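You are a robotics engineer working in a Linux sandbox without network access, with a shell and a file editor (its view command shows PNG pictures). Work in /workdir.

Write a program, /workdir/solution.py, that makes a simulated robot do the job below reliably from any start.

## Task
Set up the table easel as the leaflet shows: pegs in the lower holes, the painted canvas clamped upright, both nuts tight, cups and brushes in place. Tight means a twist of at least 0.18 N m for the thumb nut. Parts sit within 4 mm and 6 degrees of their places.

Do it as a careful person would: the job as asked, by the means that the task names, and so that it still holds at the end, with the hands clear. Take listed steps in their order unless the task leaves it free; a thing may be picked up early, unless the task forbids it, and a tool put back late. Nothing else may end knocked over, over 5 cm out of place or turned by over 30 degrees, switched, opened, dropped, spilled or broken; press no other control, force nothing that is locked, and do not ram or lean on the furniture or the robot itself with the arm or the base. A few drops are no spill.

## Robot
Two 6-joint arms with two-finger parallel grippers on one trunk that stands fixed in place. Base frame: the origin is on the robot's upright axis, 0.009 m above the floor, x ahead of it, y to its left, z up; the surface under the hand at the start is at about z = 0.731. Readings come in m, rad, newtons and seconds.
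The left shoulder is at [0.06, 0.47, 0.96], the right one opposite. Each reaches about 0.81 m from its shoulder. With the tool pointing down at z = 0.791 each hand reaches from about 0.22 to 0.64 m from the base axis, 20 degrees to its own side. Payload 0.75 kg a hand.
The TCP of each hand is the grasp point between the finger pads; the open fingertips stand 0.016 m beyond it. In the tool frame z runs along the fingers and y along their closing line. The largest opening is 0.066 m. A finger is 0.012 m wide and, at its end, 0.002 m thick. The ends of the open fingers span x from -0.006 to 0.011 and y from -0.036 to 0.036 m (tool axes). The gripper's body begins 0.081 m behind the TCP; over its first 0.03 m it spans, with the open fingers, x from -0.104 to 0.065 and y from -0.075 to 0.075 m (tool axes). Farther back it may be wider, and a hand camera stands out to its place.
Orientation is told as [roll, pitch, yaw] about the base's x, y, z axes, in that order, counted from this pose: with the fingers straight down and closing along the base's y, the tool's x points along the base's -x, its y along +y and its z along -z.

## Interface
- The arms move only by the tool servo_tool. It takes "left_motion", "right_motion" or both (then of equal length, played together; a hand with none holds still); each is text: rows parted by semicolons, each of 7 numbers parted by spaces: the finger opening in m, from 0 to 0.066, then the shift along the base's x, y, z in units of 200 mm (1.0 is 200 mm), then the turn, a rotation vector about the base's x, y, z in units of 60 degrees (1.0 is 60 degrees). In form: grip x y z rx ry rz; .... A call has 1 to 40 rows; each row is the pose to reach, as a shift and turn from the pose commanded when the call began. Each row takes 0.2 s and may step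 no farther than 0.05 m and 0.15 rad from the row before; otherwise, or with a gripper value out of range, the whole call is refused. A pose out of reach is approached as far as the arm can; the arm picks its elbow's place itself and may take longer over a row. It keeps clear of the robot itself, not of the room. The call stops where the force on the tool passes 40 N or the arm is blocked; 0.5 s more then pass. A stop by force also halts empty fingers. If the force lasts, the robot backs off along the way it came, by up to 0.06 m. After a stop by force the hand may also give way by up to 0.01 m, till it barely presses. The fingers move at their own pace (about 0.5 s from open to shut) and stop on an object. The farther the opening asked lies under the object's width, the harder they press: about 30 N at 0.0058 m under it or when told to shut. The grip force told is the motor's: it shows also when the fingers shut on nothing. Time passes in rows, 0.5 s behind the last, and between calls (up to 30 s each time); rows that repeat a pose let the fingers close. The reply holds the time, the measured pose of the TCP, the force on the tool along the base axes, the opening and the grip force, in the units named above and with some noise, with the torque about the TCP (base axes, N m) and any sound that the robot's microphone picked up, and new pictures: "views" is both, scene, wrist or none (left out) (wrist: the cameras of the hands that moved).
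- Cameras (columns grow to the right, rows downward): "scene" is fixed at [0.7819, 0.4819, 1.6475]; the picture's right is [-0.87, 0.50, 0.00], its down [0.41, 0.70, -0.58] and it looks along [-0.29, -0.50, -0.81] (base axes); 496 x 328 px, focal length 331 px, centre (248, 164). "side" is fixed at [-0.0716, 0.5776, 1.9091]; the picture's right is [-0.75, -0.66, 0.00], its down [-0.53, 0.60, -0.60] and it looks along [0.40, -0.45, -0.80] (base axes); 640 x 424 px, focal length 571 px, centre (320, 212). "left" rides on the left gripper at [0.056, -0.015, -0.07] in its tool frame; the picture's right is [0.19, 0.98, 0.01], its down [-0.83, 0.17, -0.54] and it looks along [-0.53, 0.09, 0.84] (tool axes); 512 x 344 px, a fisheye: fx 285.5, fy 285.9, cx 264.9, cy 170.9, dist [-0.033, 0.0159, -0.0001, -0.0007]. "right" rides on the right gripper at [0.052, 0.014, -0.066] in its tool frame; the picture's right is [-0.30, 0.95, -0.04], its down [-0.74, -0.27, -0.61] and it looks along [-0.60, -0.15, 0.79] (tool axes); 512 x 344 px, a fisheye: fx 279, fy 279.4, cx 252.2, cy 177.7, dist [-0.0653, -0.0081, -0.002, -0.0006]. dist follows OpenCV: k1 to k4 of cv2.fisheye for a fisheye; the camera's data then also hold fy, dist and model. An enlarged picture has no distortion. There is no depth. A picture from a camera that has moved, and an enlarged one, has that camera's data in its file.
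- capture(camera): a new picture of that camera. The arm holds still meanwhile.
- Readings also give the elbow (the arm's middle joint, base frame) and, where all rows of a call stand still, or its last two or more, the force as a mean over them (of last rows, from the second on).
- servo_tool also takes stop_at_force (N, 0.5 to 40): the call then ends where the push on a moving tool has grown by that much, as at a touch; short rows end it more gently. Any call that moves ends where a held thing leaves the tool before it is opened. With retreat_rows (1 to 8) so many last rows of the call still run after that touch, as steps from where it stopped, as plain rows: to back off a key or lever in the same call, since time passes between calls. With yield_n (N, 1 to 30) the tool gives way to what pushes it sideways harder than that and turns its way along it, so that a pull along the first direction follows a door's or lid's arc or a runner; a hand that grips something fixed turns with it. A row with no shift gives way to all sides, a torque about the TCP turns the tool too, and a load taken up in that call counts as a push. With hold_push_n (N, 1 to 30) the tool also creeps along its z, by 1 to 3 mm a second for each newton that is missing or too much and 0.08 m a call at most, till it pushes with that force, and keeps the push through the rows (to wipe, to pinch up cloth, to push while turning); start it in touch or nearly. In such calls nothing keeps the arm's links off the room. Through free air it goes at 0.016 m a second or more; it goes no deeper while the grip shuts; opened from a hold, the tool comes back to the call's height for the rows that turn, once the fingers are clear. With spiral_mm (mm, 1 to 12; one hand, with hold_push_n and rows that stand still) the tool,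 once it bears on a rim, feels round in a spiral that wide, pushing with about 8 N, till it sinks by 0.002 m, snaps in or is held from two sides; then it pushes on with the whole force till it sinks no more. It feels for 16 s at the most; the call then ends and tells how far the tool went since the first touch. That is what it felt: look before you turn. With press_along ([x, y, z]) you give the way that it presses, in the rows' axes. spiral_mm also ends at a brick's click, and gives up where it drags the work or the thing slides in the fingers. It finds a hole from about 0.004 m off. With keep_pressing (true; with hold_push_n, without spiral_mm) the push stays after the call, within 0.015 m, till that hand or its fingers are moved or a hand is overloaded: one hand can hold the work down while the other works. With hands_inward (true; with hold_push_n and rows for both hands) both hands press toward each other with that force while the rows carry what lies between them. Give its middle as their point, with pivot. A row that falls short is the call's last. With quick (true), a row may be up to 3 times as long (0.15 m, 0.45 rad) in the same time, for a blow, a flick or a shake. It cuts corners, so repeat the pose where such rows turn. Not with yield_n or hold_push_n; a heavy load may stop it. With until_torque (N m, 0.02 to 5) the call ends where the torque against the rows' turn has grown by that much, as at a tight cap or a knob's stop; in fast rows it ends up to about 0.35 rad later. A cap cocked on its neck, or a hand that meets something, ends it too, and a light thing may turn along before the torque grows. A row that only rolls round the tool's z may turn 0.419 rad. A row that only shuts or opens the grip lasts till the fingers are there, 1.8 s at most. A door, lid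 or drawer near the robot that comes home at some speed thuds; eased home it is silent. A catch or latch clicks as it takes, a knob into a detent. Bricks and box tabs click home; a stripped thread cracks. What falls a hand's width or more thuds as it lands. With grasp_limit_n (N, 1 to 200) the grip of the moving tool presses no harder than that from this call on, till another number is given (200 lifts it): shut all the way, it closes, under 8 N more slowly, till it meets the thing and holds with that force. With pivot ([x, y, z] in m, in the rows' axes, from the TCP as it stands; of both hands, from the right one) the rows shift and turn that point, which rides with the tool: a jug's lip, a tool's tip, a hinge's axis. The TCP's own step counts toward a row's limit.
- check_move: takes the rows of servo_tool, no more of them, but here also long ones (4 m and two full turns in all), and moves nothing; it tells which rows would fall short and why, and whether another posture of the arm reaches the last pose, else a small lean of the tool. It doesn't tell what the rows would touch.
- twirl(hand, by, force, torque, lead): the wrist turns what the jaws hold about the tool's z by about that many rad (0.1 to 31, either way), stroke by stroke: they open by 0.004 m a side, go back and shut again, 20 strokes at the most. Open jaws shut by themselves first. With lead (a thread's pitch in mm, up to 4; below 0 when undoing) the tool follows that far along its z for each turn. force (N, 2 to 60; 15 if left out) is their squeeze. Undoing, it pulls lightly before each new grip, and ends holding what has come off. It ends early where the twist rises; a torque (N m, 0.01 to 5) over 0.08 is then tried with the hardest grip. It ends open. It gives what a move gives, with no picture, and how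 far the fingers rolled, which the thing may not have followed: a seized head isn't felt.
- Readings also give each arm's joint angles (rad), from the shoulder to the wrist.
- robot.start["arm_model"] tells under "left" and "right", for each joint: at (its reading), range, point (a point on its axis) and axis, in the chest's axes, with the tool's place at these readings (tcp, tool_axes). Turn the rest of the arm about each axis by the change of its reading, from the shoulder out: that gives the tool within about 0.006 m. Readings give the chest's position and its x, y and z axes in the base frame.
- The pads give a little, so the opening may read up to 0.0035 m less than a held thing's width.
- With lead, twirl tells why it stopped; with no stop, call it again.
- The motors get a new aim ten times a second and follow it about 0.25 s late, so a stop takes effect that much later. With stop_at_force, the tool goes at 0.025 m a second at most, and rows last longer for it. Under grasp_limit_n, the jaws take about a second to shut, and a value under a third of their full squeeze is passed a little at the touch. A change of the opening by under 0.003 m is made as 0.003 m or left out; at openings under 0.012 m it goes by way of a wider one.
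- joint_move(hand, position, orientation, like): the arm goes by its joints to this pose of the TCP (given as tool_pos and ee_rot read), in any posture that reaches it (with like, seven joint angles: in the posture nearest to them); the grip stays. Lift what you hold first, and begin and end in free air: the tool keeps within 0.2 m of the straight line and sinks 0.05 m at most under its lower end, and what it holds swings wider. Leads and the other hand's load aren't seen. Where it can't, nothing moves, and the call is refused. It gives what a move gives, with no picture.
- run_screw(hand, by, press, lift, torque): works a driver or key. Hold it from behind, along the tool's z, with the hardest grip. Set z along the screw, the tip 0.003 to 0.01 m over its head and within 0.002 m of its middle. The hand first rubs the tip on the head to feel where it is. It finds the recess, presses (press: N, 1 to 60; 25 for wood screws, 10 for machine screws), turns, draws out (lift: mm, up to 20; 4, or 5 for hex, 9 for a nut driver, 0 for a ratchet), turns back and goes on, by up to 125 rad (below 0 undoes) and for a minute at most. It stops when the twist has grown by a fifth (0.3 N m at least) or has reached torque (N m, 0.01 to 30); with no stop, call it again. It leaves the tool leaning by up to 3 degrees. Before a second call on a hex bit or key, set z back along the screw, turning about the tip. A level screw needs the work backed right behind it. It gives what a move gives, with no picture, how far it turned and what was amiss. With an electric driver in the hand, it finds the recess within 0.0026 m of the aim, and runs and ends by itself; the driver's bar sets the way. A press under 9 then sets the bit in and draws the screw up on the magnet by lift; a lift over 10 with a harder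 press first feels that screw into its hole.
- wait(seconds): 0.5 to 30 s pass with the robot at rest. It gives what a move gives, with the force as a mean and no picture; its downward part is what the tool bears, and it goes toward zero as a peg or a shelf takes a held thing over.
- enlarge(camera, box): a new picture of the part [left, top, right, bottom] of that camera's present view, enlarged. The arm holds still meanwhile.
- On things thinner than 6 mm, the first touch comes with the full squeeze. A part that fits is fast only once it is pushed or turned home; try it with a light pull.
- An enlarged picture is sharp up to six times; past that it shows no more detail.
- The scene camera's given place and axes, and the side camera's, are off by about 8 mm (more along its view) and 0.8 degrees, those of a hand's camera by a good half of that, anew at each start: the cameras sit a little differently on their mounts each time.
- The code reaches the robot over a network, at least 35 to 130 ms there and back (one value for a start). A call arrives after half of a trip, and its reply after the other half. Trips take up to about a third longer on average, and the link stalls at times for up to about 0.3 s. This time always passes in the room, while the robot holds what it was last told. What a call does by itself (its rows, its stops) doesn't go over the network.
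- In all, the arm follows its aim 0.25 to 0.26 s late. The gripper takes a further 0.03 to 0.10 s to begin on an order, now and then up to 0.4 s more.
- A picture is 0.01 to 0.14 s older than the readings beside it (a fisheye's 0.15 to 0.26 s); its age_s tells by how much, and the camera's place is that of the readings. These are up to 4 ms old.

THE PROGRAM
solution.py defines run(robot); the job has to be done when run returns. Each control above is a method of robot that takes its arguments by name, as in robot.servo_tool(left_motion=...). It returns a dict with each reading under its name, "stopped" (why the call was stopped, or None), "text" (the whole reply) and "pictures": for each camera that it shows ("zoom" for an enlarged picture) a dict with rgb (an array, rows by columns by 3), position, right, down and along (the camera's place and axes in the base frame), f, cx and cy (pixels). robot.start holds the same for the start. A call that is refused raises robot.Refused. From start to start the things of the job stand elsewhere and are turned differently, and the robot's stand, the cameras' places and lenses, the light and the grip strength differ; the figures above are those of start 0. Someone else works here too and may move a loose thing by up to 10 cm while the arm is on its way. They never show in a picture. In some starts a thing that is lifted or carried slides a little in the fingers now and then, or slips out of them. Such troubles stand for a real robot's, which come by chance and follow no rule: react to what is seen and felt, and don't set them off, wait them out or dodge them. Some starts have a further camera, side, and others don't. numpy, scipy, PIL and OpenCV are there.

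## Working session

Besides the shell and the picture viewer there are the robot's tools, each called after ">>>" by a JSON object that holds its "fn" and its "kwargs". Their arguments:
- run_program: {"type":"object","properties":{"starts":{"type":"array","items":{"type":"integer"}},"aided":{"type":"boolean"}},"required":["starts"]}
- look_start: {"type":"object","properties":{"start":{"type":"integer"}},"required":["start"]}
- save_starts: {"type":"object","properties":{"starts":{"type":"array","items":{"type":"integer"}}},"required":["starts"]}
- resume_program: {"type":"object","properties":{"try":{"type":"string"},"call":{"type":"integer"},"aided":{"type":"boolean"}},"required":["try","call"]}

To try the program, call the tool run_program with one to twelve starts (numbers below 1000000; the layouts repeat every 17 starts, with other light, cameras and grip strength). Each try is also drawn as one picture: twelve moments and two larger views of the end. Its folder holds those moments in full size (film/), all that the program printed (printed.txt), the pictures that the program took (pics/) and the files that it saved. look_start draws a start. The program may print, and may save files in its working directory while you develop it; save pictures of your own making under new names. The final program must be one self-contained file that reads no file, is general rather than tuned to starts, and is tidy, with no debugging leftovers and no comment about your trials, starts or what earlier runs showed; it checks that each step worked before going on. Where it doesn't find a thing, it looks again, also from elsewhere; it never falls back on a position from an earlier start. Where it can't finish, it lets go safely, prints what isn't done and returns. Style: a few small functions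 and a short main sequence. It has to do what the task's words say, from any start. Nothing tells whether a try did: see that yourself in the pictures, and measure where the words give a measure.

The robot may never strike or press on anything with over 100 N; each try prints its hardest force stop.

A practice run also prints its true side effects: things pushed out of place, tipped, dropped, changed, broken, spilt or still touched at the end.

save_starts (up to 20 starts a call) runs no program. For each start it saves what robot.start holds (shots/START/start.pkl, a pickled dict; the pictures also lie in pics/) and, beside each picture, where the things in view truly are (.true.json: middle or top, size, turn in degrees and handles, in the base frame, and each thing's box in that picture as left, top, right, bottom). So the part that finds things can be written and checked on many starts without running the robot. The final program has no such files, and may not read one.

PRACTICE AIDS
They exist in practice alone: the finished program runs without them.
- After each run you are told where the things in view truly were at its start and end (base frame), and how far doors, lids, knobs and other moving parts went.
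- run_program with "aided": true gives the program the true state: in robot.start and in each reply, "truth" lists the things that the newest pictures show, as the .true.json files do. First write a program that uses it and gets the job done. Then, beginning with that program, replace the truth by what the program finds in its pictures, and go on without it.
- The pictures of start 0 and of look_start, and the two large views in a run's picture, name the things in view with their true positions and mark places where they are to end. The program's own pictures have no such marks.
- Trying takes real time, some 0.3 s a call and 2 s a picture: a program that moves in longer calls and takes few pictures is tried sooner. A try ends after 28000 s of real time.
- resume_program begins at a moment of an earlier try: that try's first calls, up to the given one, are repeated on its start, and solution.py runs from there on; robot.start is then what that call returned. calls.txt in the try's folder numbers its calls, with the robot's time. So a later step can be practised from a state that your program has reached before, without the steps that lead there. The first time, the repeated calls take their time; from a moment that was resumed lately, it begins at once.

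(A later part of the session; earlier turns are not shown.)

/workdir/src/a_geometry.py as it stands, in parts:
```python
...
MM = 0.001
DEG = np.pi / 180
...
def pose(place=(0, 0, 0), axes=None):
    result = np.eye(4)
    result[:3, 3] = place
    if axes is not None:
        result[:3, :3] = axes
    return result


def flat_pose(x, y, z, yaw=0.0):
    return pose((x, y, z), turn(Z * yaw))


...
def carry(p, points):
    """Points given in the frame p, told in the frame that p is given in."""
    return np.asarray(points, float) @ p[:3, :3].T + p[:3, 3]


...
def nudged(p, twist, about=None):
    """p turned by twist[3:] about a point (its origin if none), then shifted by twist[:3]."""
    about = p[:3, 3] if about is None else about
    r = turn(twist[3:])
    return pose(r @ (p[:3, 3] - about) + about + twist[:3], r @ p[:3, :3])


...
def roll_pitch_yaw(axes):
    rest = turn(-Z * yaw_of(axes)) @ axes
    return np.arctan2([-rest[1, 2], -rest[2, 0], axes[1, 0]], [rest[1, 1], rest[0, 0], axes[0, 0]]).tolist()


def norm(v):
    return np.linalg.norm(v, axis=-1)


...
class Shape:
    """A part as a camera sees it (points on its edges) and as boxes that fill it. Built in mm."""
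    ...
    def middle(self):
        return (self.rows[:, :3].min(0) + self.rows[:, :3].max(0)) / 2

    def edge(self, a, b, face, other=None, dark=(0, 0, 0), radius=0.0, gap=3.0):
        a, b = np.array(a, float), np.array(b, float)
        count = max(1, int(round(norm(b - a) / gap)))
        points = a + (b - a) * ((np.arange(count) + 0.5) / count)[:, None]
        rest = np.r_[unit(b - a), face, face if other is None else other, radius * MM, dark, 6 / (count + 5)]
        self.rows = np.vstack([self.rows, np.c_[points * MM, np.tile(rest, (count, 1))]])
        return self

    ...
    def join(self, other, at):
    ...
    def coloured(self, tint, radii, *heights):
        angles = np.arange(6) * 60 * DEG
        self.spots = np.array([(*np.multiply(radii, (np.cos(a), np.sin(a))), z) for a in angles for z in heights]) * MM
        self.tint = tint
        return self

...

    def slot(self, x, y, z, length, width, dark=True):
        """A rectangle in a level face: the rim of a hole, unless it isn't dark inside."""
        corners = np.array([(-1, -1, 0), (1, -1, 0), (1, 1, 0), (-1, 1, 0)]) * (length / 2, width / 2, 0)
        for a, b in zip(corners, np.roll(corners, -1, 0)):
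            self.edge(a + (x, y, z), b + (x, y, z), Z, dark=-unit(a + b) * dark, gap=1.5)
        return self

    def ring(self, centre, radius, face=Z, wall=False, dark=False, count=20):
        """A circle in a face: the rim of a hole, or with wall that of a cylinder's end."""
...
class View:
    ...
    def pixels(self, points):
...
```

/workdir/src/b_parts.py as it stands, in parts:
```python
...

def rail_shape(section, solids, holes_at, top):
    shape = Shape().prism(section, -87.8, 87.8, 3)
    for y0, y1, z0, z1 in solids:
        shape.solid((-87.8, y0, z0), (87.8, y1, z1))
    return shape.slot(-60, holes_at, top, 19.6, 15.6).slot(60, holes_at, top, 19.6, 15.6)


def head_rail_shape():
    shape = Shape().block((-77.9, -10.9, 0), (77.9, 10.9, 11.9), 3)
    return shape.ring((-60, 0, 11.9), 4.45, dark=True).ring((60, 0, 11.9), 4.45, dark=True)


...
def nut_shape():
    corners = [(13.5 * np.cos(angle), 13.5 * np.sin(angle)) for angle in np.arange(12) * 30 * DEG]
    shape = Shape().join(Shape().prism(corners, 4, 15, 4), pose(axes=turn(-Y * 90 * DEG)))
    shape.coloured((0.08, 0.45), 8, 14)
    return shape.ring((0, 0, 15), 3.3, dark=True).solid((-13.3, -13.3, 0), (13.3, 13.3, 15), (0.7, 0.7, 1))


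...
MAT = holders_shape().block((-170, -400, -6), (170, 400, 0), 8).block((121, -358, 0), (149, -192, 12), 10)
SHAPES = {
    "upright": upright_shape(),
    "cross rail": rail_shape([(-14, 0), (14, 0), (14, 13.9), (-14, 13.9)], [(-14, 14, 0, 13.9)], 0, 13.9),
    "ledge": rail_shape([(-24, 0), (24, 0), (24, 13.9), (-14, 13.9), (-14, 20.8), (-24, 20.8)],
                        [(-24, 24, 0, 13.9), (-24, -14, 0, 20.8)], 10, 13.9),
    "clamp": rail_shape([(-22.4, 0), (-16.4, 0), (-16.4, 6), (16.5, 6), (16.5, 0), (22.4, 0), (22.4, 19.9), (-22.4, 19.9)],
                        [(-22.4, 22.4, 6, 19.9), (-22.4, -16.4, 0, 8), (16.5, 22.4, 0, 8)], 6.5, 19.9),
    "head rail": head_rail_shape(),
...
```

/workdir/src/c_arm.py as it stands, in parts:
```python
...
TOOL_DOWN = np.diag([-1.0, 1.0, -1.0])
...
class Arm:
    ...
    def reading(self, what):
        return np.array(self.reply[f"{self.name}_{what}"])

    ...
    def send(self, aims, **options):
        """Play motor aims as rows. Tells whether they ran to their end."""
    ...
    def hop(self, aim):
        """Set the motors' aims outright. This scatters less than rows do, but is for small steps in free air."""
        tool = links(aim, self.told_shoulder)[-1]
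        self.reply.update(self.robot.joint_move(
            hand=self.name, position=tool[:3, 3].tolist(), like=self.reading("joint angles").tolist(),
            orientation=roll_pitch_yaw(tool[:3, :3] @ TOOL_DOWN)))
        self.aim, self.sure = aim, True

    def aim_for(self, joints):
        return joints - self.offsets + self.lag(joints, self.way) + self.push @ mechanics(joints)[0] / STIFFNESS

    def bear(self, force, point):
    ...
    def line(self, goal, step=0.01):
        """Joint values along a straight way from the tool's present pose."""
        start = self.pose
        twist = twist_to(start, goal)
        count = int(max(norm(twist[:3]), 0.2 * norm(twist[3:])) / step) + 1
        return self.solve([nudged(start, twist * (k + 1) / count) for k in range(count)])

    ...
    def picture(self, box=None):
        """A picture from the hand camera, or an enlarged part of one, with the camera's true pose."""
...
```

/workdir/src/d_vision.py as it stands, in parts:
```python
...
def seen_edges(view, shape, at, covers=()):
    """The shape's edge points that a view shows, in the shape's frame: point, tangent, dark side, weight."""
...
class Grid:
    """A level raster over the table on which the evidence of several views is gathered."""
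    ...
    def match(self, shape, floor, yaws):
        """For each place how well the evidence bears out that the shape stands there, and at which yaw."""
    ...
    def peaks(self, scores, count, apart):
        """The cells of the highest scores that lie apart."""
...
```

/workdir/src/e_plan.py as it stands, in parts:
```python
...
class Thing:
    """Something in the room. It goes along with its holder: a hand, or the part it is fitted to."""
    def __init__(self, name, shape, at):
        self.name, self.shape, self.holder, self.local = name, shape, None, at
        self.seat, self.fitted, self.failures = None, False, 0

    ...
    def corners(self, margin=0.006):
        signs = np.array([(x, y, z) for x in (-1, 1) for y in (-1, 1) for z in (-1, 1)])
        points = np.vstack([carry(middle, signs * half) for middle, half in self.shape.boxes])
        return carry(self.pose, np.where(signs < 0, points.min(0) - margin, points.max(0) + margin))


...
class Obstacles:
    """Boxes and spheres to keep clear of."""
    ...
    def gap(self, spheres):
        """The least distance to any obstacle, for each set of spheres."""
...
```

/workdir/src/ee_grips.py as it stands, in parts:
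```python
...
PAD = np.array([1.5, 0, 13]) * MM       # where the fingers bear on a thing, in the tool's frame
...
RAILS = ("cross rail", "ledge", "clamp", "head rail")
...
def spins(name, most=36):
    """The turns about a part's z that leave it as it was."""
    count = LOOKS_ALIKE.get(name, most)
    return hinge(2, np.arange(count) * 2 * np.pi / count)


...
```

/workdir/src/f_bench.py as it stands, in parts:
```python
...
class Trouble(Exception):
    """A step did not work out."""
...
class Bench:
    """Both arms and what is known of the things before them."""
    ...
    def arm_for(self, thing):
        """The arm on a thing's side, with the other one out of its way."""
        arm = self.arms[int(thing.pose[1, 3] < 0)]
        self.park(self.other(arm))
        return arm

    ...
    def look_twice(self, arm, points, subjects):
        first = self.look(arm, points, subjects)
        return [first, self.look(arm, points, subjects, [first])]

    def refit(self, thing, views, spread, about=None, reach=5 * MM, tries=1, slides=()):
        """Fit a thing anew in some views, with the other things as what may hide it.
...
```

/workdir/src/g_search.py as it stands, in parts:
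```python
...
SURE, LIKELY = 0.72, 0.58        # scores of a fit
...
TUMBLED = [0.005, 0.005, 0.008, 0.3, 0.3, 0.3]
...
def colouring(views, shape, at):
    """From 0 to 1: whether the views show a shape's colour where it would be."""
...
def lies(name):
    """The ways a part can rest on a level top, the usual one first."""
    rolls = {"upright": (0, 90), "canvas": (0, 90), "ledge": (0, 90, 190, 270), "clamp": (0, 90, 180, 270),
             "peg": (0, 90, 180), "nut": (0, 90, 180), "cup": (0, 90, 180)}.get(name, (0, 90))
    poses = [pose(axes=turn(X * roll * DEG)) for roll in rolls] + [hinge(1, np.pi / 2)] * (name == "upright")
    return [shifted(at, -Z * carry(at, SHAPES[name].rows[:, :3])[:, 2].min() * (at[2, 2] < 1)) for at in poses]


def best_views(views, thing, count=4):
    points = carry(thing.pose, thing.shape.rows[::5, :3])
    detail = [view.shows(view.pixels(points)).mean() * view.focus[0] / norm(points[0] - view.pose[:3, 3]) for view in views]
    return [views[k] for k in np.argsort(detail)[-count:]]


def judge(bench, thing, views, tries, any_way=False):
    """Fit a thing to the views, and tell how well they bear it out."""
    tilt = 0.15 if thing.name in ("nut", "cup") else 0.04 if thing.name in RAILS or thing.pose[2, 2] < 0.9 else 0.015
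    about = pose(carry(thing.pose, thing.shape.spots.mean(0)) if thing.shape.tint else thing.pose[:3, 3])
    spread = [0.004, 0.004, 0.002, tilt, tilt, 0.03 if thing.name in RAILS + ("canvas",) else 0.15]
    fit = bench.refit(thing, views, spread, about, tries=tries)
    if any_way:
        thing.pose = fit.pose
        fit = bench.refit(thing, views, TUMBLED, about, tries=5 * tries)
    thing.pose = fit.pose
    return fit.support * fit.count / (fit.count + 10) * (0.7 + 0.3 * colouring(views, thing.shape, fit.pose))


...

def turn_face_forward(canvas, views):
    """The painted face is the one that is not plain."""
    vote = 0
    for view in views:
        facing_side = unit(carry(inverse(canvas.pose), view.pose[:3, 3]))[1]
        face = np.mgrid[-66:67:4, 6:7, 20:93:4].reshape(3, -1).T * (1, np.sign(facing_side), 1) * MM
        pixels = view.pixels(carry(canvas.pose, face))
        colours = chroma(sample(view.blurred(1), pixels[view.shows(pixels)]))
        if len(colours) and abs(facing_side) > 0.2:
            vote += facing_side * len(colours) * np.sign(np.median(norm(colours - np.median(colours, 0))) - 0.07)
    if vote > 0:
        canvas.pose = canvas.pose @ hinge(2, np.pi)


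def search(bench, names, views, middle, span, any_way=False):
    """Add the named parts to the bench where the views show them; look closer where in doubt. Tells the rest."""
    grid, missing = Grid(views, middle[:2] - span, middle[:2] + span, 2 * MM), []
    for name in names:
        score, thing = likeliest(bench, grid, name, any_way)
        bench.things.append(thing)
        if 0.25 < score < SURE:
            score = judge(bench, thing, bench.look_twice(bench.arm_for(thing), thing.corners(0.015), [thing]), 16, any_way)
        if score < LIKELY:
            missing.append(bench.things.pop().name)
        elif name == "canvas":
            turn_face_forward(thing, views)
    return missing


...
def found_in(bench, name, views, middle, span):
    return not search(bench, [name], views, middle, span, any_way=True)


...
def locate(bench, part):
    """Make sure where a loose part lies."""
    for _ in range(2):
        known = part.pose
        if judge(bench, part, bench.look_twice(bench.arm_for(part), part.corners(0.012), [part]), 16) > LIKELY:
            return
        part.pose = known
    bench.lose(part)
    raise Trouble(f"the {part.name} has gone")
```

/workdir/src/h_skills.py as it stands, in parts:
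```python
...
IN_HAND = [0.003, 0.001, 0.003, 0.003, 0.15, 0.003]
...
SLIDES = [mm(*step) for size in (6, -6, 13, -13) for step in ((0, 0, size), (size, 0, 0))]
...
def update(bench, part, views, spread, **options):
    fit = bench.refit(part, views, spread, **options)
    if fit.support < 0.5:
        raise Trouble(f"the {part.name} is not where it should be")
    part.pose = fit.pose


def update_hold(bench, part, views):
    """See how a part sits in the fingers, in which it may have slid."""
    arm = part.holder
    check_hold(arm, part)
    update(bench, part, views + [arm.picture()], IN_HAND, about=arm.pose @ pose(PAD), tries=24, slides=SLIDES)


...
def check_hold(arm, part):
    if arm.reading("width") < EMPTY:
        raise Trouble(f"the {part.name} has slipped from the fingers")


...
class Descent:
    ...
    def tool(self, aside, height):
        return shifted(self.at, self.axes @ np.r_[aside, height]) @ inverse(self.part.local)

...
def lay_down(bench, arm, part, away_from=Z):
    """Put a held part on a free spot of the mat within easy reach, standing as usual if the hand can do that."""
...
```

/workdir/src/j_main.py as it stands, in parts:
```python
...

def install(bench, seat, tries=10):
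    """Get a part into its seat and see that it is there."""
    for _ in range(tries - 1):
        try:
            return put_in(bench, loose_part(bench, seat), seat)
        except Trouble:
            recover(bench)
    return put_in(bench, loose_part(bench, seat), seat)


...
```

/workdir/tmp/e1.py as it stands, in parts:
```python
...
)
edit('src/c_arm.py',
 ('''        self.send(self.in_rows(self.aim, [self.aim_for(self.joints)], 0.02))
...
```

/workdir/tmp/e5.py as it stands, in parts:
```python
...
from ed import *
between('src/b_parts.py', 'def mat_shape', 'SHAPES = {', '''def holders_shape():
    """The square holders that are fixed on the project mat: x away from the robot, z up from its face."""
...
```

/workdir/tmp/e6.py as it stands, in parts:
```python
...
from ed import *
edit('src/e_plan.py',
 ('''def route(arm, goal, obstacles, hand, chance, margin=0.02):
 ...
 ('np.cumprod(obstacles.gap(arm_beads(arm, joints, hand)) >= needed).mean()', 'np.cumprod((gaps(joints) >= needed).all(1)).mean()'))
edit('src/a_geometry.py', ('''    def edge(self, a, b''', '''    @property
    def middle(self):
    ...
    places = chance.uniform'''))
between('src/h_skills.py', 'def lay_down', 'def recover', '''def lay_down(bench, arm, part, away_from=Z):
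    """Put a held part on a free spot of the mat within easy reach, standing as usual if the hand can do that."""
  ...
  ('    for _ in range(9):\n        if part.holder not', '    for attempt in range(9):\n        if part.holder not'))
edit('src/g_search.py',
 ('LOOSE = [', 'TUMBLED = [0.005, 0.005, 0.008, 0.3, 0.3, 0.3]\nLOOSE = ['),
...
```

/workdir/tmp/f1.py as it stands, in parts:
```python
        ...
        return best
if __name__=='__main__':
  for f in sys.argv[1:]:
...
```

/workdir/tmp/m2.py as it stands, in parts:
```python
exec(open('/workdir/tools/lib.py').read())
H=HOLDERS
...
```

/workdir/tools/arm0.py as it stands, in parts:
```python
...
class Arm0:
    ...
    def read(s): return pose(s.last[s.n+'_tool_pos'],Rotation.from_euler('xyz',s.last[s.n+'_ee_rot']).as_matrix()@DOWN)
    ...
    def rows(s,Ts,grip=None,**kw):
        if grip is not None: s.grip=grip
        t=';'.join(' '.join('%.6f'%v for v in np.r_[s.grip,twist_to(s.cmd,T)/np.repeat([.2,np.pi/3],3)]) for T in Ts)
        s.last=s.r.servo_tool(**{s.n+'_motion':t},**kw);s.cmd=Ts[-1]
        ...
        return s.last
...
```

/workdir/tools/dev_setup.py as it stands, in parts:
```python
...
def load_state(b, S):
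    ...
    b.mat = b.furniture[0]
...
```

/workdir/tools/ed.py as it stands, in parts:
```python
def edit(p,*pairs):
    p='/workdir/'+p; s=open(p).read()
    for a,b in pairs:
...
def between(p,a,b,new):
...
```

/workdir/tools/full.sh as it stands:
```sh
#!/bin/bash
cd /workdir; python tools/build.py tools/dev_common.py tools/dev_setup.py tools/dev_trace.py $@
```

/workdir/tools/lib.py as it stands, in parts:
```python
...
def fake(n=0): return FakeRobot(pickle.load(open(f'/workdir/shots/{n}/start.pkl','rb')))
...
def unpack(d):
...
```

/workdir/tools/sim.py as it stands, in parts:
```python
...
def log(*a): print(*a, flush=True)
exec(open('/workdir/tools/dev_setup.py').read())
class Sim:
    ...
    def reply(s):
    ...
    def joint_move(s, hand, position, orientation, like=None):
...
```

View /workdir/tmp/m.png

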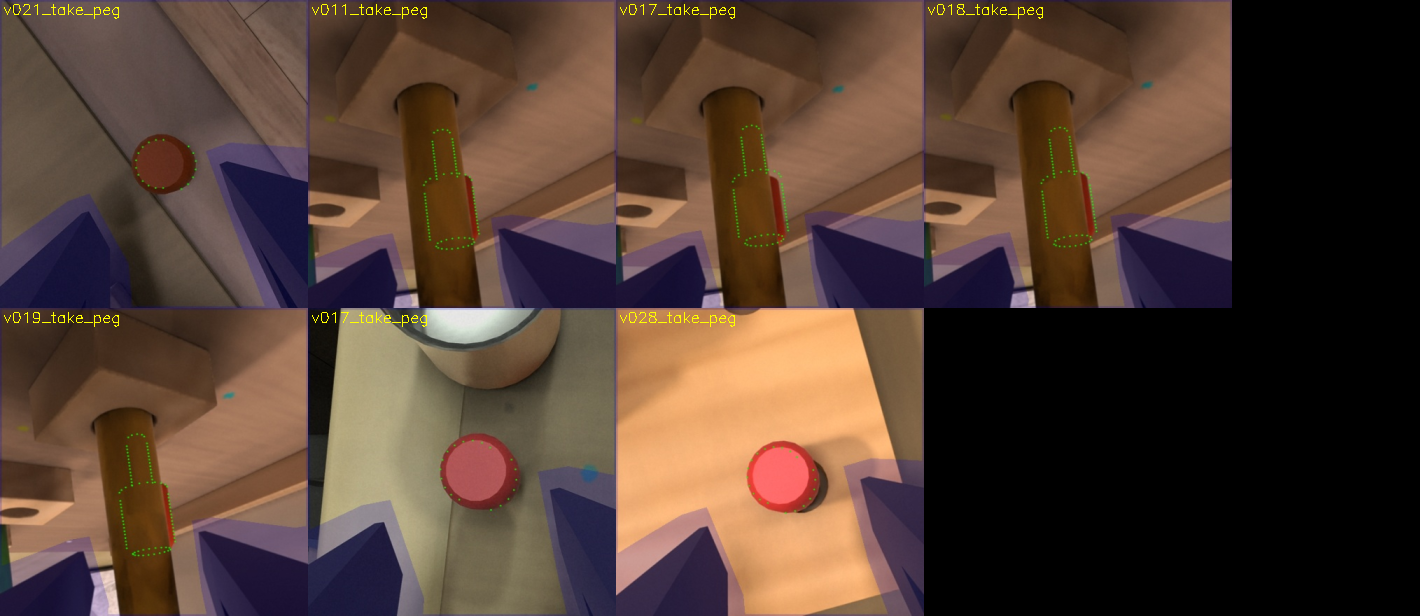

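```bash
cd /workdir; cp -r src tmp/src_052; sed -n 1,22p src/a_geometry.py; cat > tmp/e.py <<'EOF'
exec(open('/workdir/tools/ed.py').read())
edit('src/a_geometry.py',
('''    def slot(self, x, y, z, length, width, dark=True):''','''    def slot(self, x, y, z, length, width, face=Z, dark=True):'''),
('''self.edge(a + (x, y, z), b + (x, y, z), Z, dark=''','''self.edge(a + (x, y, z), b + (x, y, z), face, dark='''))
edit('src/b_parts.py',
('def rail_shape(section, solids, holes_at, top):','def rail_shape(section, solids, holes_at):'),
('''    return shape.slot(-60, holes_at, top, 19.6, 15.6).slot(60, holes_at, top, 19.6, 15.6)
''','''    for x in (-60, 60):
        shape.slot(x, holes_at, solids[0][2], 19.6, 15.6, -Z).slot(x, holes_at, solids[0][3], 19.6, 15.6)
    return shape
'''),
('''    return shape.ring((-60, 0, 11.9), 4.45, dark=True).ring((60, 0, 11.9), 4.45, dark=True)
''','''    for x in (-60, 60):
        shape.ring((x, 0, 0), 4.45, -Z, dark=True).ring((x, 0, 11.9), 4.45, dark=True)
    return shape
'''),
('''    shape.coloured((0.08, 0.45), 8, 14)
''','''    shape.coloured((0.08, 0.45), 8, 14).ring((0, 0, 0), 3.3, -Z, dark=True)
'''),
('[(-14, 14, 0, 13.9)], 0, 13.9)','[(-14, 14, 0, 13.9)], 0)'),
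('(-24, -14, 0, 20.8)], 10, 13.9)','(-24, -14, 0, 20.8)], 10)'),
('(16.5, 22.4, 0, 8)], 6.5, 19.9)','(16.5, 22.4, 0, 8)], 6.5)'))
edit('src/c_arm.py',
('''        self.reply.update(self.robot.joint_move(
            hand=self.name, position=tool[:3, 3].tolist(), like=self.reading("joint angles").tolist(),
            orientation=roll_pitch_yaw(tool[:3, :3] @ TOOL_DOWN)))
        self.aim, self.sure = aim, True
''','''        try:
            self.reply.update(self.robot.joint_move(
                hand=self.name, position=tool[:3, 3].tolist(), like=self.reading("joint angles").tolist(),
                orientation=roll_pitch_yaw(tool[:3, :3] @ TOOL_DOWN)))
            self.aim, self.sure = aim, True
        except self.robot.Refused:
            self.send([aim])
'''))
edit('src/e_plan.py',('self.seat, self.fitted, self.failures = None, False, 0','self.seat, self.fitted, self.tumbled, self.failures = None, False, False, 0'))
edit('src/h_skills.py',
('''    fit = bench.refit(part, views, spread, **options)
    if fit.support < 0.5:
        raise Trouble(f"the {part.name} is not where it should be")
    part.pose = fit.pose
''','''    """Fit a part anew, unless the views show next to nothing of it."""
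    fit = bench.refit(part, views, spread, **options)
    if fit.support > 0.5:
        part.pose = fit.pose
    elif fit.count > 25:
        raise Trouble(f"the {part.name} is not where it should be")
'''))
between('src/g_search.py','def judge','def turn_face_forward','''def mask_known(bench, views, but=None):
    """Mark the edges of the known things as showing nothing, so that they are not taken for those of another."""
    known = [(thing.shape, thing.pose) for thing in bench.things if thing is not but]
    for view in views:
        for shape, at in known + [(MAT, bench.mat.pose)]:
            point, tangent, _, _ = seen_edges(view, shape, at, [cover for cover in known if cover[1] is not at])
            ends = np.stack([view.pixels(carry(at, point + tangent * way * MM)) for way in (-4, 4)], 1)
            widths = 4 * MM * view.focus[0] / norm(carry(at, point) - view.pose[:3, 3])
            for (a, b), width in zip(ends.round().astype(int).tolist(), widths):
                cv2.line(view.free, a, b, 0, int(width) + 1)
    return views


def judge(bench, thing, views, tries):
    """Fit a thing to the views, and tell how well they bear it out."""
    tilt = 0.15 if thing.name in ("nut", "cup") else 0.04 if thing.name in RAILS or thing.pose[2, 2] < 0.9 else 0.015
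    about = pose(carry(thing.pose, thing.shape.spots.mean(0)) if thing.shape.tint else thing.pose[:3, 3])
    spread = [0.004, 0.004, 0.002, tilt, tilt, 0.03 if thing.name in RAILS + ("canvas",) else 0.15]
    fit = bench.refit(thing, views, spread, about, tries=tries)
    if thing.tumbled:
        thing.pose = fit.pose
        fit = bench.refit(thing, views, TUMBLED, pose(carry(fit.pose, thing.shape.middle)), tries=5 * tries - 4)
    thing.pose = fit.pose
    seen = fit.count / (fit.count + 10 + 0.06 * len(thing.shape.rows) * thing.tumbled)
    return fit.support * seen * (0.7 + 0.3 * colouring(views, thing.shape, fit.pose))


def examine(bench, thing):
    """Judge a thing from near by. One that has tumbled may lie the other way round than it seemed to."""
    views = bench.look_twice(bench.arm_for(thing), thing.corners(0.012), [thing])
    if not thing.tumbled:
        return judge(bench, thing, views, 16)
    found = [(judge(bench, thing, mask_known(bench, views, thing), 16), thing.pose)]
    for axis in np.eye(3) * (thing.name != "canvas"):
        thing.pose = found[0][1] @ nudged(np.eye(4), np.r_[0, 0, 0, np.pi * axis], thing.shape.middle)
        found.append((judge(bench, thing, views, 3) - 0.02, thing.pose))
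    score, thing.pose = max(found, key=lambda entry: entry[0])
    return score


def likeliest(bench, grid, name, any_way=False):
    """The best match for a part among the free places of a grid: its score and the part."""
    found, overhang = [], np.ptp(SHAPES[name].rows[:, :3], axis=0).max() / 2
    for rise, slack in [(0, 2 * MM), (0.011, overhang), (0.021, 0.01)][:None if any_way else 1]:
        places = np.insert(grid.places, [2, 2], [bench.floor + rise + 0.011, 0], 2)[..., None, :]
        free = Obstacles(bench.things + bench.furniture[1:]).gap(places) > 4 * MM
        free &= Obstacles(bench.things + bench.furniture).gap(places - (0, 0, 0.02, 0)) < 2 * MM + slack
        if rise:
            free &= Obstacles(bench.things).gap(places) < 0.011 + slack
        for lie in lies(name)[:None if any_way else 1] * int(free.any()):
            lying = Shape().join(SHAPES[name], lie)
            period = 360 / len(spins(name)) if abs(lie[2, 2]) > 0.9 else 360
            scores, yaws = grid.match(lying, bench.floor + rise, np.arange(0, period, min(15, 0.3 / norm(lying.rows[:, :2]).max())) * DEG)
            for cell in grid.peaks(scores * free, 3 - any_way, 0.02):
                for spin in {"ledge": (0, 180), "clamp": (0, 180), "upright": (0, 45, 90, 135)}.get(name, (0,)):
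                    thing = Thing(name, SHAPES[name], flat_pose(*grid.places[cell], bench.floor + rise, yaws[cell] + spin * DEG) @ lie)
                    thing.tumbled = any_way
                    found.append((judge(bench, thing, best_views(grid.views, thing), 1) + 0.3 * scores[cell], thing))
    things = [thing for _, thing in sorted(found, key=lambda entry: -entry[0])[:4 if any_way else 1]]
    return max(((judge(bench, thing, best_views(grid.views, thing), 16), thing) for thing in things), key=lambda entry: entry[0])


''')
edit('src/g_search.py',
('''        if 0.25 < score < SURE:
            score = judge(bench, thing, bench.look_twice(bench.arm_for(thing), thing.corners(0.015), [thing]), 16, any_way)
''','''        if 0.25 < score < SURE + any_way:
            score = examine(bench, thing)
'''),
('search(bench, [name], views, middle, span, any_way=True)','search(bench, [name], mask_known(bench, views), middle, span, any_way=True)'),
('if judge(bench, part, bench.look_twice(bench.arm_for(part), part.corners(0.012), [part]), 16) > LIKELY:','if examine(bench, part) > LIKELY:'))
EOF
python tmp/e.py; cat > tmp/d2.py <<'EOF'
exec(open('/workdir/tools/lib.py').read())
def log(*a): print(*a, flush=True)
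exec(open('/workdir/tools/dev_setup.py').read())
def dcase(f):
    C=pickle.load(open(f,'rb')); b=Bench(fake(0)); load_state(b, pickle.load(open(f.replace('drop','state_d'),'rb'))); V=[]
    for d in C['views']:
        v=unpack(d); v.free,v.cast,v.doubt=d['free'],d['cast'],d['doubt']; V.append(v)
    return b,V,C
if __name__=='__main__':
  for f in sys.argv[1:]:
    b,V,C=dcase(f)
    if len(V)>8: continue
    t=time.time(); mask_known(b,V); g=Grid(V, C['middle'][:2]-C['span'], C['middle'][:2]+C['span'], 2*MM)
    s,th=likeliest(b,g,C['name'],True); m=carry(th.pose,th.shape.middle); T=min(C['truth'] or [dict(centre=np.zeros(3),tilt=0)],key=lambda t:norm(t['centre']-m))
    print(f[5:-4],C['name'],round(s,2),((m-T['centre'])/MM).round(),round(np.arccos(min(1,th.pose[2,2]))/DEG),T['tilt'],round(time.time()-t),flush=True)
EOF
ls runs/052_*/drop*.pkl runs/047_*/drop*.pkl | wc -l; export OMP_NUM_THREADS=1; (python tmp/d2.py runs/052_start{2,3,8}/drop*.pkl runs/047_start{1,23}/drop*.pkl > tmp/o1.txt 2>&1 &) ; python tmp/d2.py runs/052_start{10,13,15}/drop*.pkl runs/047_start{19,37}/drop*.pkl > tmp/o2.txt 2>&1; cat tmp/o1.txt tmp/o2.txt
```

```text
import contextlib
import functools

import cv2
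import numpy as np
from scipy.linalg import block_diag
from scipy.optimize import least_squares
from scipy.spatial.distance import cdist
from scipy.spatial.transform import Rotation

MM = 0.001
DEG = np.pi / 180
X, Y, Z = np.eye(3)


# ---------------------------------------------------------------- poses

def turn(vector):
    """Rotation matrix of a rotation vector."""
    return cv2.Rodrigues(np.asarray(vector, float))[0]


61
Still running in the background as job /tmp/bash_jobs.1000/adae043466c7 (pid 16318).
```

```bash
cd /workdir; cat tmp/o1.txt tmp/o2.txt
```

```text
052_start2/drop1 cross rail 0.92 [-0. -1. -0.] 0 180 33
052_start2/drop10 green brush 0.76 [-2. -1.  1.] 89 89 37
052_start2/drop3 cross rail 0.9 [-0. -1. -0.] 0 180 30
052_start2/drop4 cross rail 0.92 [ 0. -1. -0.] 0 180 40
052_start2/drop6 cross rail 0.91 [-0. -2. -0.] 0 180 35
052_start2/drop7 ledge 0.88 [-0. -1. -0.] 147 147 73
052_start2/drop8 cup 0.78 [-2. -2.  1.] 33 33 43
052_start2/drop9 cup 0.73 [-2. -1.  1.] 2 0 41
052_start3/drop1 cup 0.8 [ 4. -1. -0.] 89 90 19
052_start3/drop2 cup 0.78 [ 4. -1. -0.] 0 0 29
052_start3/drop3 yellow brush 0.8 [ 4. -1. -1.] 89 90 29
052_start3/drop4 green brush 0.89 [ 5. -2. -0.] 89 89 20
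052_start8/drop1 cup 0.36 [-35.  37.   4.] 31 0 44
052_start8/drop3 cup 0.43 [-47.  45.  27.] 99 0 52
052_start8/drop5 cup 0.43 [ -46. -144.   -4.] 89 0 61
052_start8/drop7 cup 0.41 [-102.   -8.    1.] 90 0 49
052_start8/drop9 green brush 0.79 [-0.  1. -2.] 89 90 47
047_start1/drop1 cross rail 0.47 [ 496. -511.  745.] 92 0 47
047_start1/drop3 yellow brush 0.87 [8. 7. 1.] 90 90 32
047_start1/drop4 green brush 0.78 [ 3.  8. -2.] 89 89 39
047_start23/drop1 cross rail 0.9 [-5. -1.  0.] 8 8 28
052_start10/drop1 cross rail 0.89 [2. 2. 0.] 1 1 27
052_start10/drop10 yellow brush 0.87 [4. 2. 0.] 90 90 43
052_start10/drop11 green brush 0.91 [5. 3. 1.] 89 89 8
052_start10/drop12 green brush 0.88 [5. 3. 0.] 90 89 13
052_start10/drop13 green brush 0.91 [5. 3. 1.] 89 89 25
052_start10/drop14 green brush 0.88 [5. 4. 1.] 89 89 16
052_start10/drop3 cross rail 0.91 [2. 2. 0.] 1 1 44
052_start10/drop5 cross rail 0.89 [2. 2. 0.] 179 1 34
052_start10/drop7 cross rail 0.88 [2. 2. 0.] 1 1 39
052_start10/drop9 yellow brush 0.83 [ 4.  2. -0.] 90 90 33
052_start13/drop1 upright 0.83 [-1. -0. -1.] 90 90 102
052_start13/drop2 yellow brush 0.84 [-2. -1. -3.] 90 90 9
052_start13/drop3 green brush 0.78 [33. -4.  8.] 76 106 44
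052_start13/drop4 blue brush 0.8 [-2. -0. -3.] 1 0 45
052_start15/drop1 upright 0.86 [ 0. -6. -1.] 98 98 62
052_start15/drop2 ledge 0.88 [ 2. -5. -2.] 1 0 39
052_start15/drop3 clamp 0.93 [ 1. -6. -2.] 1 0 79
052_start15/drop4 nut 0.71 [233. 257.   4.] 176 7 56
052_start15/drop5 nut 0.5 [142. 399.  15.] 165 7 40
052_start15/drop6 cup 0.74 [-2. -6. -1.] 87 90 38
052_start15/drop7 cup 0.77 [-1. -7. -2.] 90 90 31
Traceback (most recent call last):
  File "/workdir/tmp/d2.py", line 11, in <module>
    b,V,C=dcase(f)
          ~~~~~^^^
  File "/workdir/tmp/d2.py", line 5, in dcase
    C=pickle.load(open(f,'rb')); b=Bench(fake(0)); load_state(b, pickle.load(open(f.replace('drop','state_d'),'rb'))); V=[]
                  ~~~~^^^^^^^^
FileNotFoundError: [Errno 2] No such file or directory: 'runs/047_start19/drop*.pkl'
```

```bash
cd /workdir; awk '/DROPPED yellow/,0' runs/052_start10/log.txt | grep "DROPPED\|TRUTH\|likeliest\|locate\|TROUBLE\|plan\|take" | cut -c1-130 | head -40; awk '/DROPPED green/,0' runs/052_start8/log.txt | grep "DROPPED\|TRUTH\|likeliest\|locate\|TROUBLE\|plan\|found_at\|mispl" | cut -c1-130 | head
```

```text
DROPPED yellow brush [ 0.41 -0.18  0.04] [734 t1563 cpu648]
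  TROUBLE [734 t1563 cpu648] ('the right arm did not get through',) ['run', 'install', 'put_in', 'set_down', 'line_up', 'go']
  TRUTH 9 [([0.388, -0.165, 0.746], 82.0, 90, [-0.001, 0.012])]
  likeliest yellow brush (True,) 0.85 [ 443. -165.  745.] -92 tilt 90
    24 locate yellow brush moved [ 0.4  0.   0.3  0.  -0.1  0.1] sup 0.9 187 0.87
  plan [767 t1640 cpu710] yellow brush inf left pad [ 0.  0. 39.] z [0. 0. 1.] y [0. 1. 0.] 391
    25 locate yellow brush moved [  1.5 -10.7  -0.5   2.5  -0.7 -14.7] sup 0.41 218 0.51
    26 locate yellow brush moved [-10.1  -3.2  -0.7   2.5   2.9 -11.8] sup 0.44 212 0.47
  TROUBLE [785 t1676 cpu714] ('the yellow brush has gone',) ['<module>', 'run', 'install', 'put_in', 'fetch', 'locate']
  TRUTH 10 [([0.388, -0.165, 0.746], 82.0, 90, [-0.001, 0.012]), ([0.447, -0.174, 0.746], -67.0, 90, [-0.004, 0.014])]
  likeliest yellow brush (True,) 0.87 [ 497. -151.  746.] -66 tilt 90
    26 locate yellow brush moved [ 0.2  0.2 -0.1 -0.   0.   0. ] sup 0.93 188 0.92
  plan [812 t1746 cpu759] yellow brush 4.26 right pad [ 3.  0. 55.] z [-0.74  0.   -0.67] y [0. 1. 0.] seat
    26 take yellow brush moved [-0.6 -0.4 -0.3  0.  -0.  -0. ] sup 0.9 99 0.93
  plan [826 t1767 cpu760] yellow brush 0.18 right pad [ 3.  0. 55.] z [-0.74  0.   -0.67] y [0. 1. 0.] seat
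    30 locate green brush moved [ 0.1  0.5 -0.1 -0.1  0.2 -0. ] sup 0.92 210 0.92
  plan [866 t1834 cpu765] green brush 0.7 right pad [ 2.  0. 32.] z [ 0.59  0.   -0.81] y [0. 1. 0.] seat
    30 take green brush moved [-0.3 -0.1 -0.2  0.  -0.  -0. ] sup 0.88 105 0.91
  plan [876 t1850 cpu765] green brush 0.26 right pad [ 2.  0. 32.] z [ 0.59  0.   -0.81] y [0. 1. 0.] seat
DROPPED green brush [ 0.46 -0.33  0.07] [883 t1865 cpu766]
  TROUBLE [883 t1865 cpu766] ('the right arm did not get through',) ['run', 'install', 'put_in', 'set_down', 'line_up', 'go']
  TRUTH 11 [([0.52, -0.25, 0.746], 118.0, 89, [-0.005, 0.016])]
  likeliest green brush (True,) 0.92 [ 476. -274.  746.] 120 tilt 89
    30 locate green brush moved [ 0.   0.3  0.4 -0.2  0.3 -0. ] sup 0.95 196 0.96
  plan [911 t1936 cpu801] green brush inf left pad [ 0.  0. 39.] z [0. 0. 1.] y [0. 1. 0.] 369
    31 locate green brush moved [18.4 -6.3 -7.4  8.6 -3.6 28.6] sup 0.39 174 0.48
    32 locate green brush moved [ -4.7   0.4  -5.5   6.3  -2.8 -18.1] sup 0.37 197 0.43
  TROUBLE [930 t1976 cpu805] ('the green brush has gone',) ['<module>', 'run', 'install', 'put_in', 'fetch', 'locate']
  TRUTH 12 [([0.525, -0.254, 0.746], -43.0, 89, [-0.003, 0.014])]
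  likeliest green brush (True,) 0.89 [ 490. -290.  746.] 134 tilt 89
    32 locate green brush moved [ 0.1 -0.2  0.   0.1 -0.1 -0.1] sup 0.92 195 0.89
  plan [957 t2047 cpu863] green brush inf left pad [ 0.  0. 39.] z [0. 0. 1.] y [0. 1. 0.] 369
    33 locate green brush moved [ 1.3  1.2 -1.7  1.9 -1.3 18.7] sup 0.33 206 0.41
    34 locate green brush moved [23.7  2.7 -2.  -0.4  0.6 31.4] sup 0.35 190 0.48
  TROUBLE [976 t2089 cpu868] ('the green brush has gone',) ['<module>', 'run', 'install', 'put_in', 'fetch', 'locate']
  TRUTH 13 [([0.525, -0.254, 0.746], -43.0, 89, [-0.003, 0.014]), ([0.529, -0.251, 0.746], -43.0, 89, [-0.004, 0.014])]
  likeliest green brush (True,) 0.93 [ 494. -287.  746.] 134 tilt 89
    34 locate green brush moved [ 0.2 -0.1 -0.7  0.2 -0.2 -0. ] sup 0.9 224 0.85
  plan [1004 t2161 cpu928] green brush inf left pad [ 0.  0. 39.] z [0. 0. 1.] y [0. 1. 0.] 369
    35 locate green brush moved [ 6.5 -6.7 -8.6 11.1 -5.4 28. ] sup 0.4 146 0.48
DROPPED green brush [ 0.43 -0.33  0.05] [701 t1476 cpu644]
  TROUBLE [701 t1476 cpu644] ('the right arm did not get through',) ['run', 'install', 'put_in', 'set_down', 'line_up', 'go']
  plan [701 t1476 cpu644] green brush 0.18 right pad [ 2.  0. 31.] z [ 0.41  0.   -0.91] y [0. 1. 0.] seat
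    36 misplacement green brush moved [-1.7  1.6 -0.5 11.5  2.7 -8.6] sup 0.29 189 0.34
    37 misplacement green brush moved [ -6.9  17.1  -7.8  -6.5  -1.6 -19.5] sup 0.4 173 0.4
    41 misplacement green brush moved [-18.2   6.4   4.2  -1.8   0.7   6.4] sup 0.43 179 0.41
  TROUBLE [777 t1586 cpu659] ('the green brush has not stayed in its place',) ['<module>', 'run', 'install', 'put_in', 'confirm', 
    42 found_at_seat green brush moved [ 1.3  4.8 -3.6  0.3 -2.6 -0. ] sup 0.39 188 0.39
  TRUTH 9 [([0.435, -0.334, 0.806], -68.0, 10, [0.001, 0.113]), ([0.433, -0.289, 0.812], 104.0, 40, [0.014, 0.112]), ([0.438, -0.2
  likeliest green brush (True,) 0.86 [ 479. -324.  776.] -132 tilt 89
```

```bash
cd /workdir; cat > tmp/e.py <<'EOF'
exec(open('/workdir/tools/ed.py').read())
edit('src/a_geometry.py',
('''        return (self.rows[:, :3].min(0) + self.rows[:, :3].max(0)) / 2
''','''        """The middle of its largest piece."""
        return max(self.boxes, key=lambda box: box[1].prod())[0][:3, 3]
'''))
edit('src/h_skills.py',
('''    """See how a part sits in the fingers, in which it may have slid."""
    arm = part.holder
    check_hold(arm, part)
    update(bench, part, views + [arm.picture()], IN_HAND, about=arm.pose @ pose(PAD), tries=24, slides=SLIDES)
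''','''    """See how a part sits in the fingers, in which it may have slid. If that stays unclear, lay it down to take it anew."""
    arm = part.holder
    check_hold(arm, part)
    try:
        update(bench, part, views + [arm.picture()], IN_HAND, about=arm.pose @ pose(PAD), tries=24, slides=SLIDES)
    except Trouble:
        if part.failures > 1:
            lay_down(bench, arm, part)
            part.tumbled = True
        raise
'''))
edit('src/j_main.py',('tries=10','tries=14'))
EOF
python tmp/e.py; sed -i 's/a.opening = min(float(a.reading(.width.)) + .012, .066); f(a, aims\[r:r + 2\]); a.grip(0)/a.opening = min(float(a.reading("width")) + .012, .066); f(a, aims[r:r + 4]); a.grip(0)/' tools/dev_drop.py; grep -n "r + 4" tools/dev_drop.py | cut -c1-80; cat tools/dev_setup.py | cut -c1-220; tools/full.sh; timeout 300 python tmp/s3.py 2 2>&1 | tail -1
```

```text
10:            a.opening = min(float(a.reading("width")) + .012, .066); f(a, aim
def true_pose(t): return flat_pose(*t['centre'][:2], t['foot_top_z'][0], t['yaw'] * DEG)
def kind_of(n): return {'easel upright':'upright','rest peg':'peg','picture ledge':'ledge','top clamp':'clamp','painted canvas':'canvas','dipper cup':'cup','thumb nut':'nut','easel base':'base'}.get(n,n.replace('stencil 
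class Counted:
    def __init__(s, robot, n=0): s.robot, s.n, s.start, s.talk = robot, n, robot.start, False
    def __getattr__(s, k):
        f = getattr(s.robot, k)
        if k == 'Refused': return f
        def call(**kw):
            s.n += 1; r = f(**kw)
            if r.get('truth'): s.truth = r['truth']
            if k not in ('capture', 'enlarge') and (r.get('stopped') or s.talk or any(l and not l.startswith(('left', 'right', 'chest', 'time', 'stops so far')) for l in r['text'].split('\n'))): 'torque grew' in str(r.ge
            return r
        return call
def resumed(robot):
    R = Counted(robot, STATE['call'])
    R.start = dict(robot.start, pictures={n: R.capture(camera=n)['pictures'][n] for n in ('left', 'right')})
    R.start.update({k: v for k, v in R.wait(seconds=.5).items() if k != 'pictures'})
    b = MAIN(R)
    for a, s in zip(b.arms, STATE['arms']): a.__dict__.update(s)
    for a in b.arms:
        if hasattr(a, 'lagv'): a.lag.values, a.lag.doubt = a.lagv
    if 'things' in STATE:
        load_state(b, STATE)
    else:
        tr = STATE['truth']; W = shifted(STATE['base'], -Z * FEET * MM) @ inverse(true_pose(tr[0]))
        b.base = Thing('base', BASE, STATE['base']); b.floor = b.base.pose[2, 3] - FEET * MM
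        b.things = [b.base] + [Thing(kind_of(t['name']), SHAPES[kind_of(t['name'])], W @ true_pose(t)) for t in tr[1:]]
        b.furniture += [slab((0.2, -1, 0), (1, 1, b.floor)), slab((max(t.pose[0, 3] for t in b.things if t.name == 'upright') + .05, -.2, 0), (1, .2, 1.02))]
    return b
def load_state(b, S):
    mk = lambda n, boxes, local: Thing(n, BASE if n == 'base' else MAT if n == 'mat' else SHAPES[n] if n in SHAPES else shape_of(boxes), local)
    b.things = [mk(n, bx, l) for n, bx, l, h in S['things']]; b.furniture = [mk(n, bx, l) for n, bx, l in S['furniture']]
    for t, (n, bx, l, h) in zip(b.things, S['things']): t.holder = None if h is None else (b.arms + b.things)[h]
    for t, f in zip(b.things, S.get('fitted', [t.holder is b.things[0] for t in b.things])): t.fitted = f
    b.base = b.things[0]; b.floor = S['floor']; b.__dict__.update(S.get('more', {})); b.unexplored = []
    if b.furniture[0].name != 'mat': b.furniture.insert(0, Thing('mat', MAT, flat_pose(.505, -.036, b.floor, -3 * DEG)))
    b.mat = b.furniture[0]
def shape_of(boxes): s = Shape(); s.boxes = [x[:2] for x in boxes]; return s
def save(b, tag):
    R = b.arms[0].robot
    pickle.dump(dict(call=R.n, arms=[arm_state(a) for a in b.arms], floor=b.floor, fitted=[t.fitted for t in b.things], things=[(t.name, t.shape.boxes, t.local, (b.arms + b.things).index(t.holder) if t.holder else None) 
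    log('STATE', tag, 'call', R.n, 'time', b.arms[0].reply['time_s'])
SHOTS = [0]
def show(views, items, tag):
    ims = []
    for v in views:
        im = v.rgb[..., ::-1].copy(); im[v.free == 0] = im[v.free == 0] * .8 + (40, 0, 0)
        for sh, T in items:
            eye = carry(inverse(T), v.pose[:3, 3]); p = sh.outline(eye)[0]; p = p[~sh.hides(eye, p)]
            for u in v.pixels(carry(T, p)):
                if abs(u).max() < 3000: cv2.circle(im, tuple((u * 4).round().astype(int).tolist()), 3, (0, 255, 0), -1, cv2.LINE_AA, 2)
        ims.append(cv2.resize(im, (im.shape[1] * 440 // im.shape[0], 440), interpolation=cv2.INTER_AREA))
    SHOTS[0] += 1; cv2.imwrite(f'v{SHOTS[0]:03d}_{tag}.jpg'.replace(' ', ''), np.hstack(ims))
2350 lines
2 0.9 1.4 4.0 0.9 4.1++ 4.0+ 3.9+ 0.8 1.0 1.2(l165/0) 1.0(l105/36) 3.2++ 3.2++ 0.7 0.7 0.8 75 s 452
```

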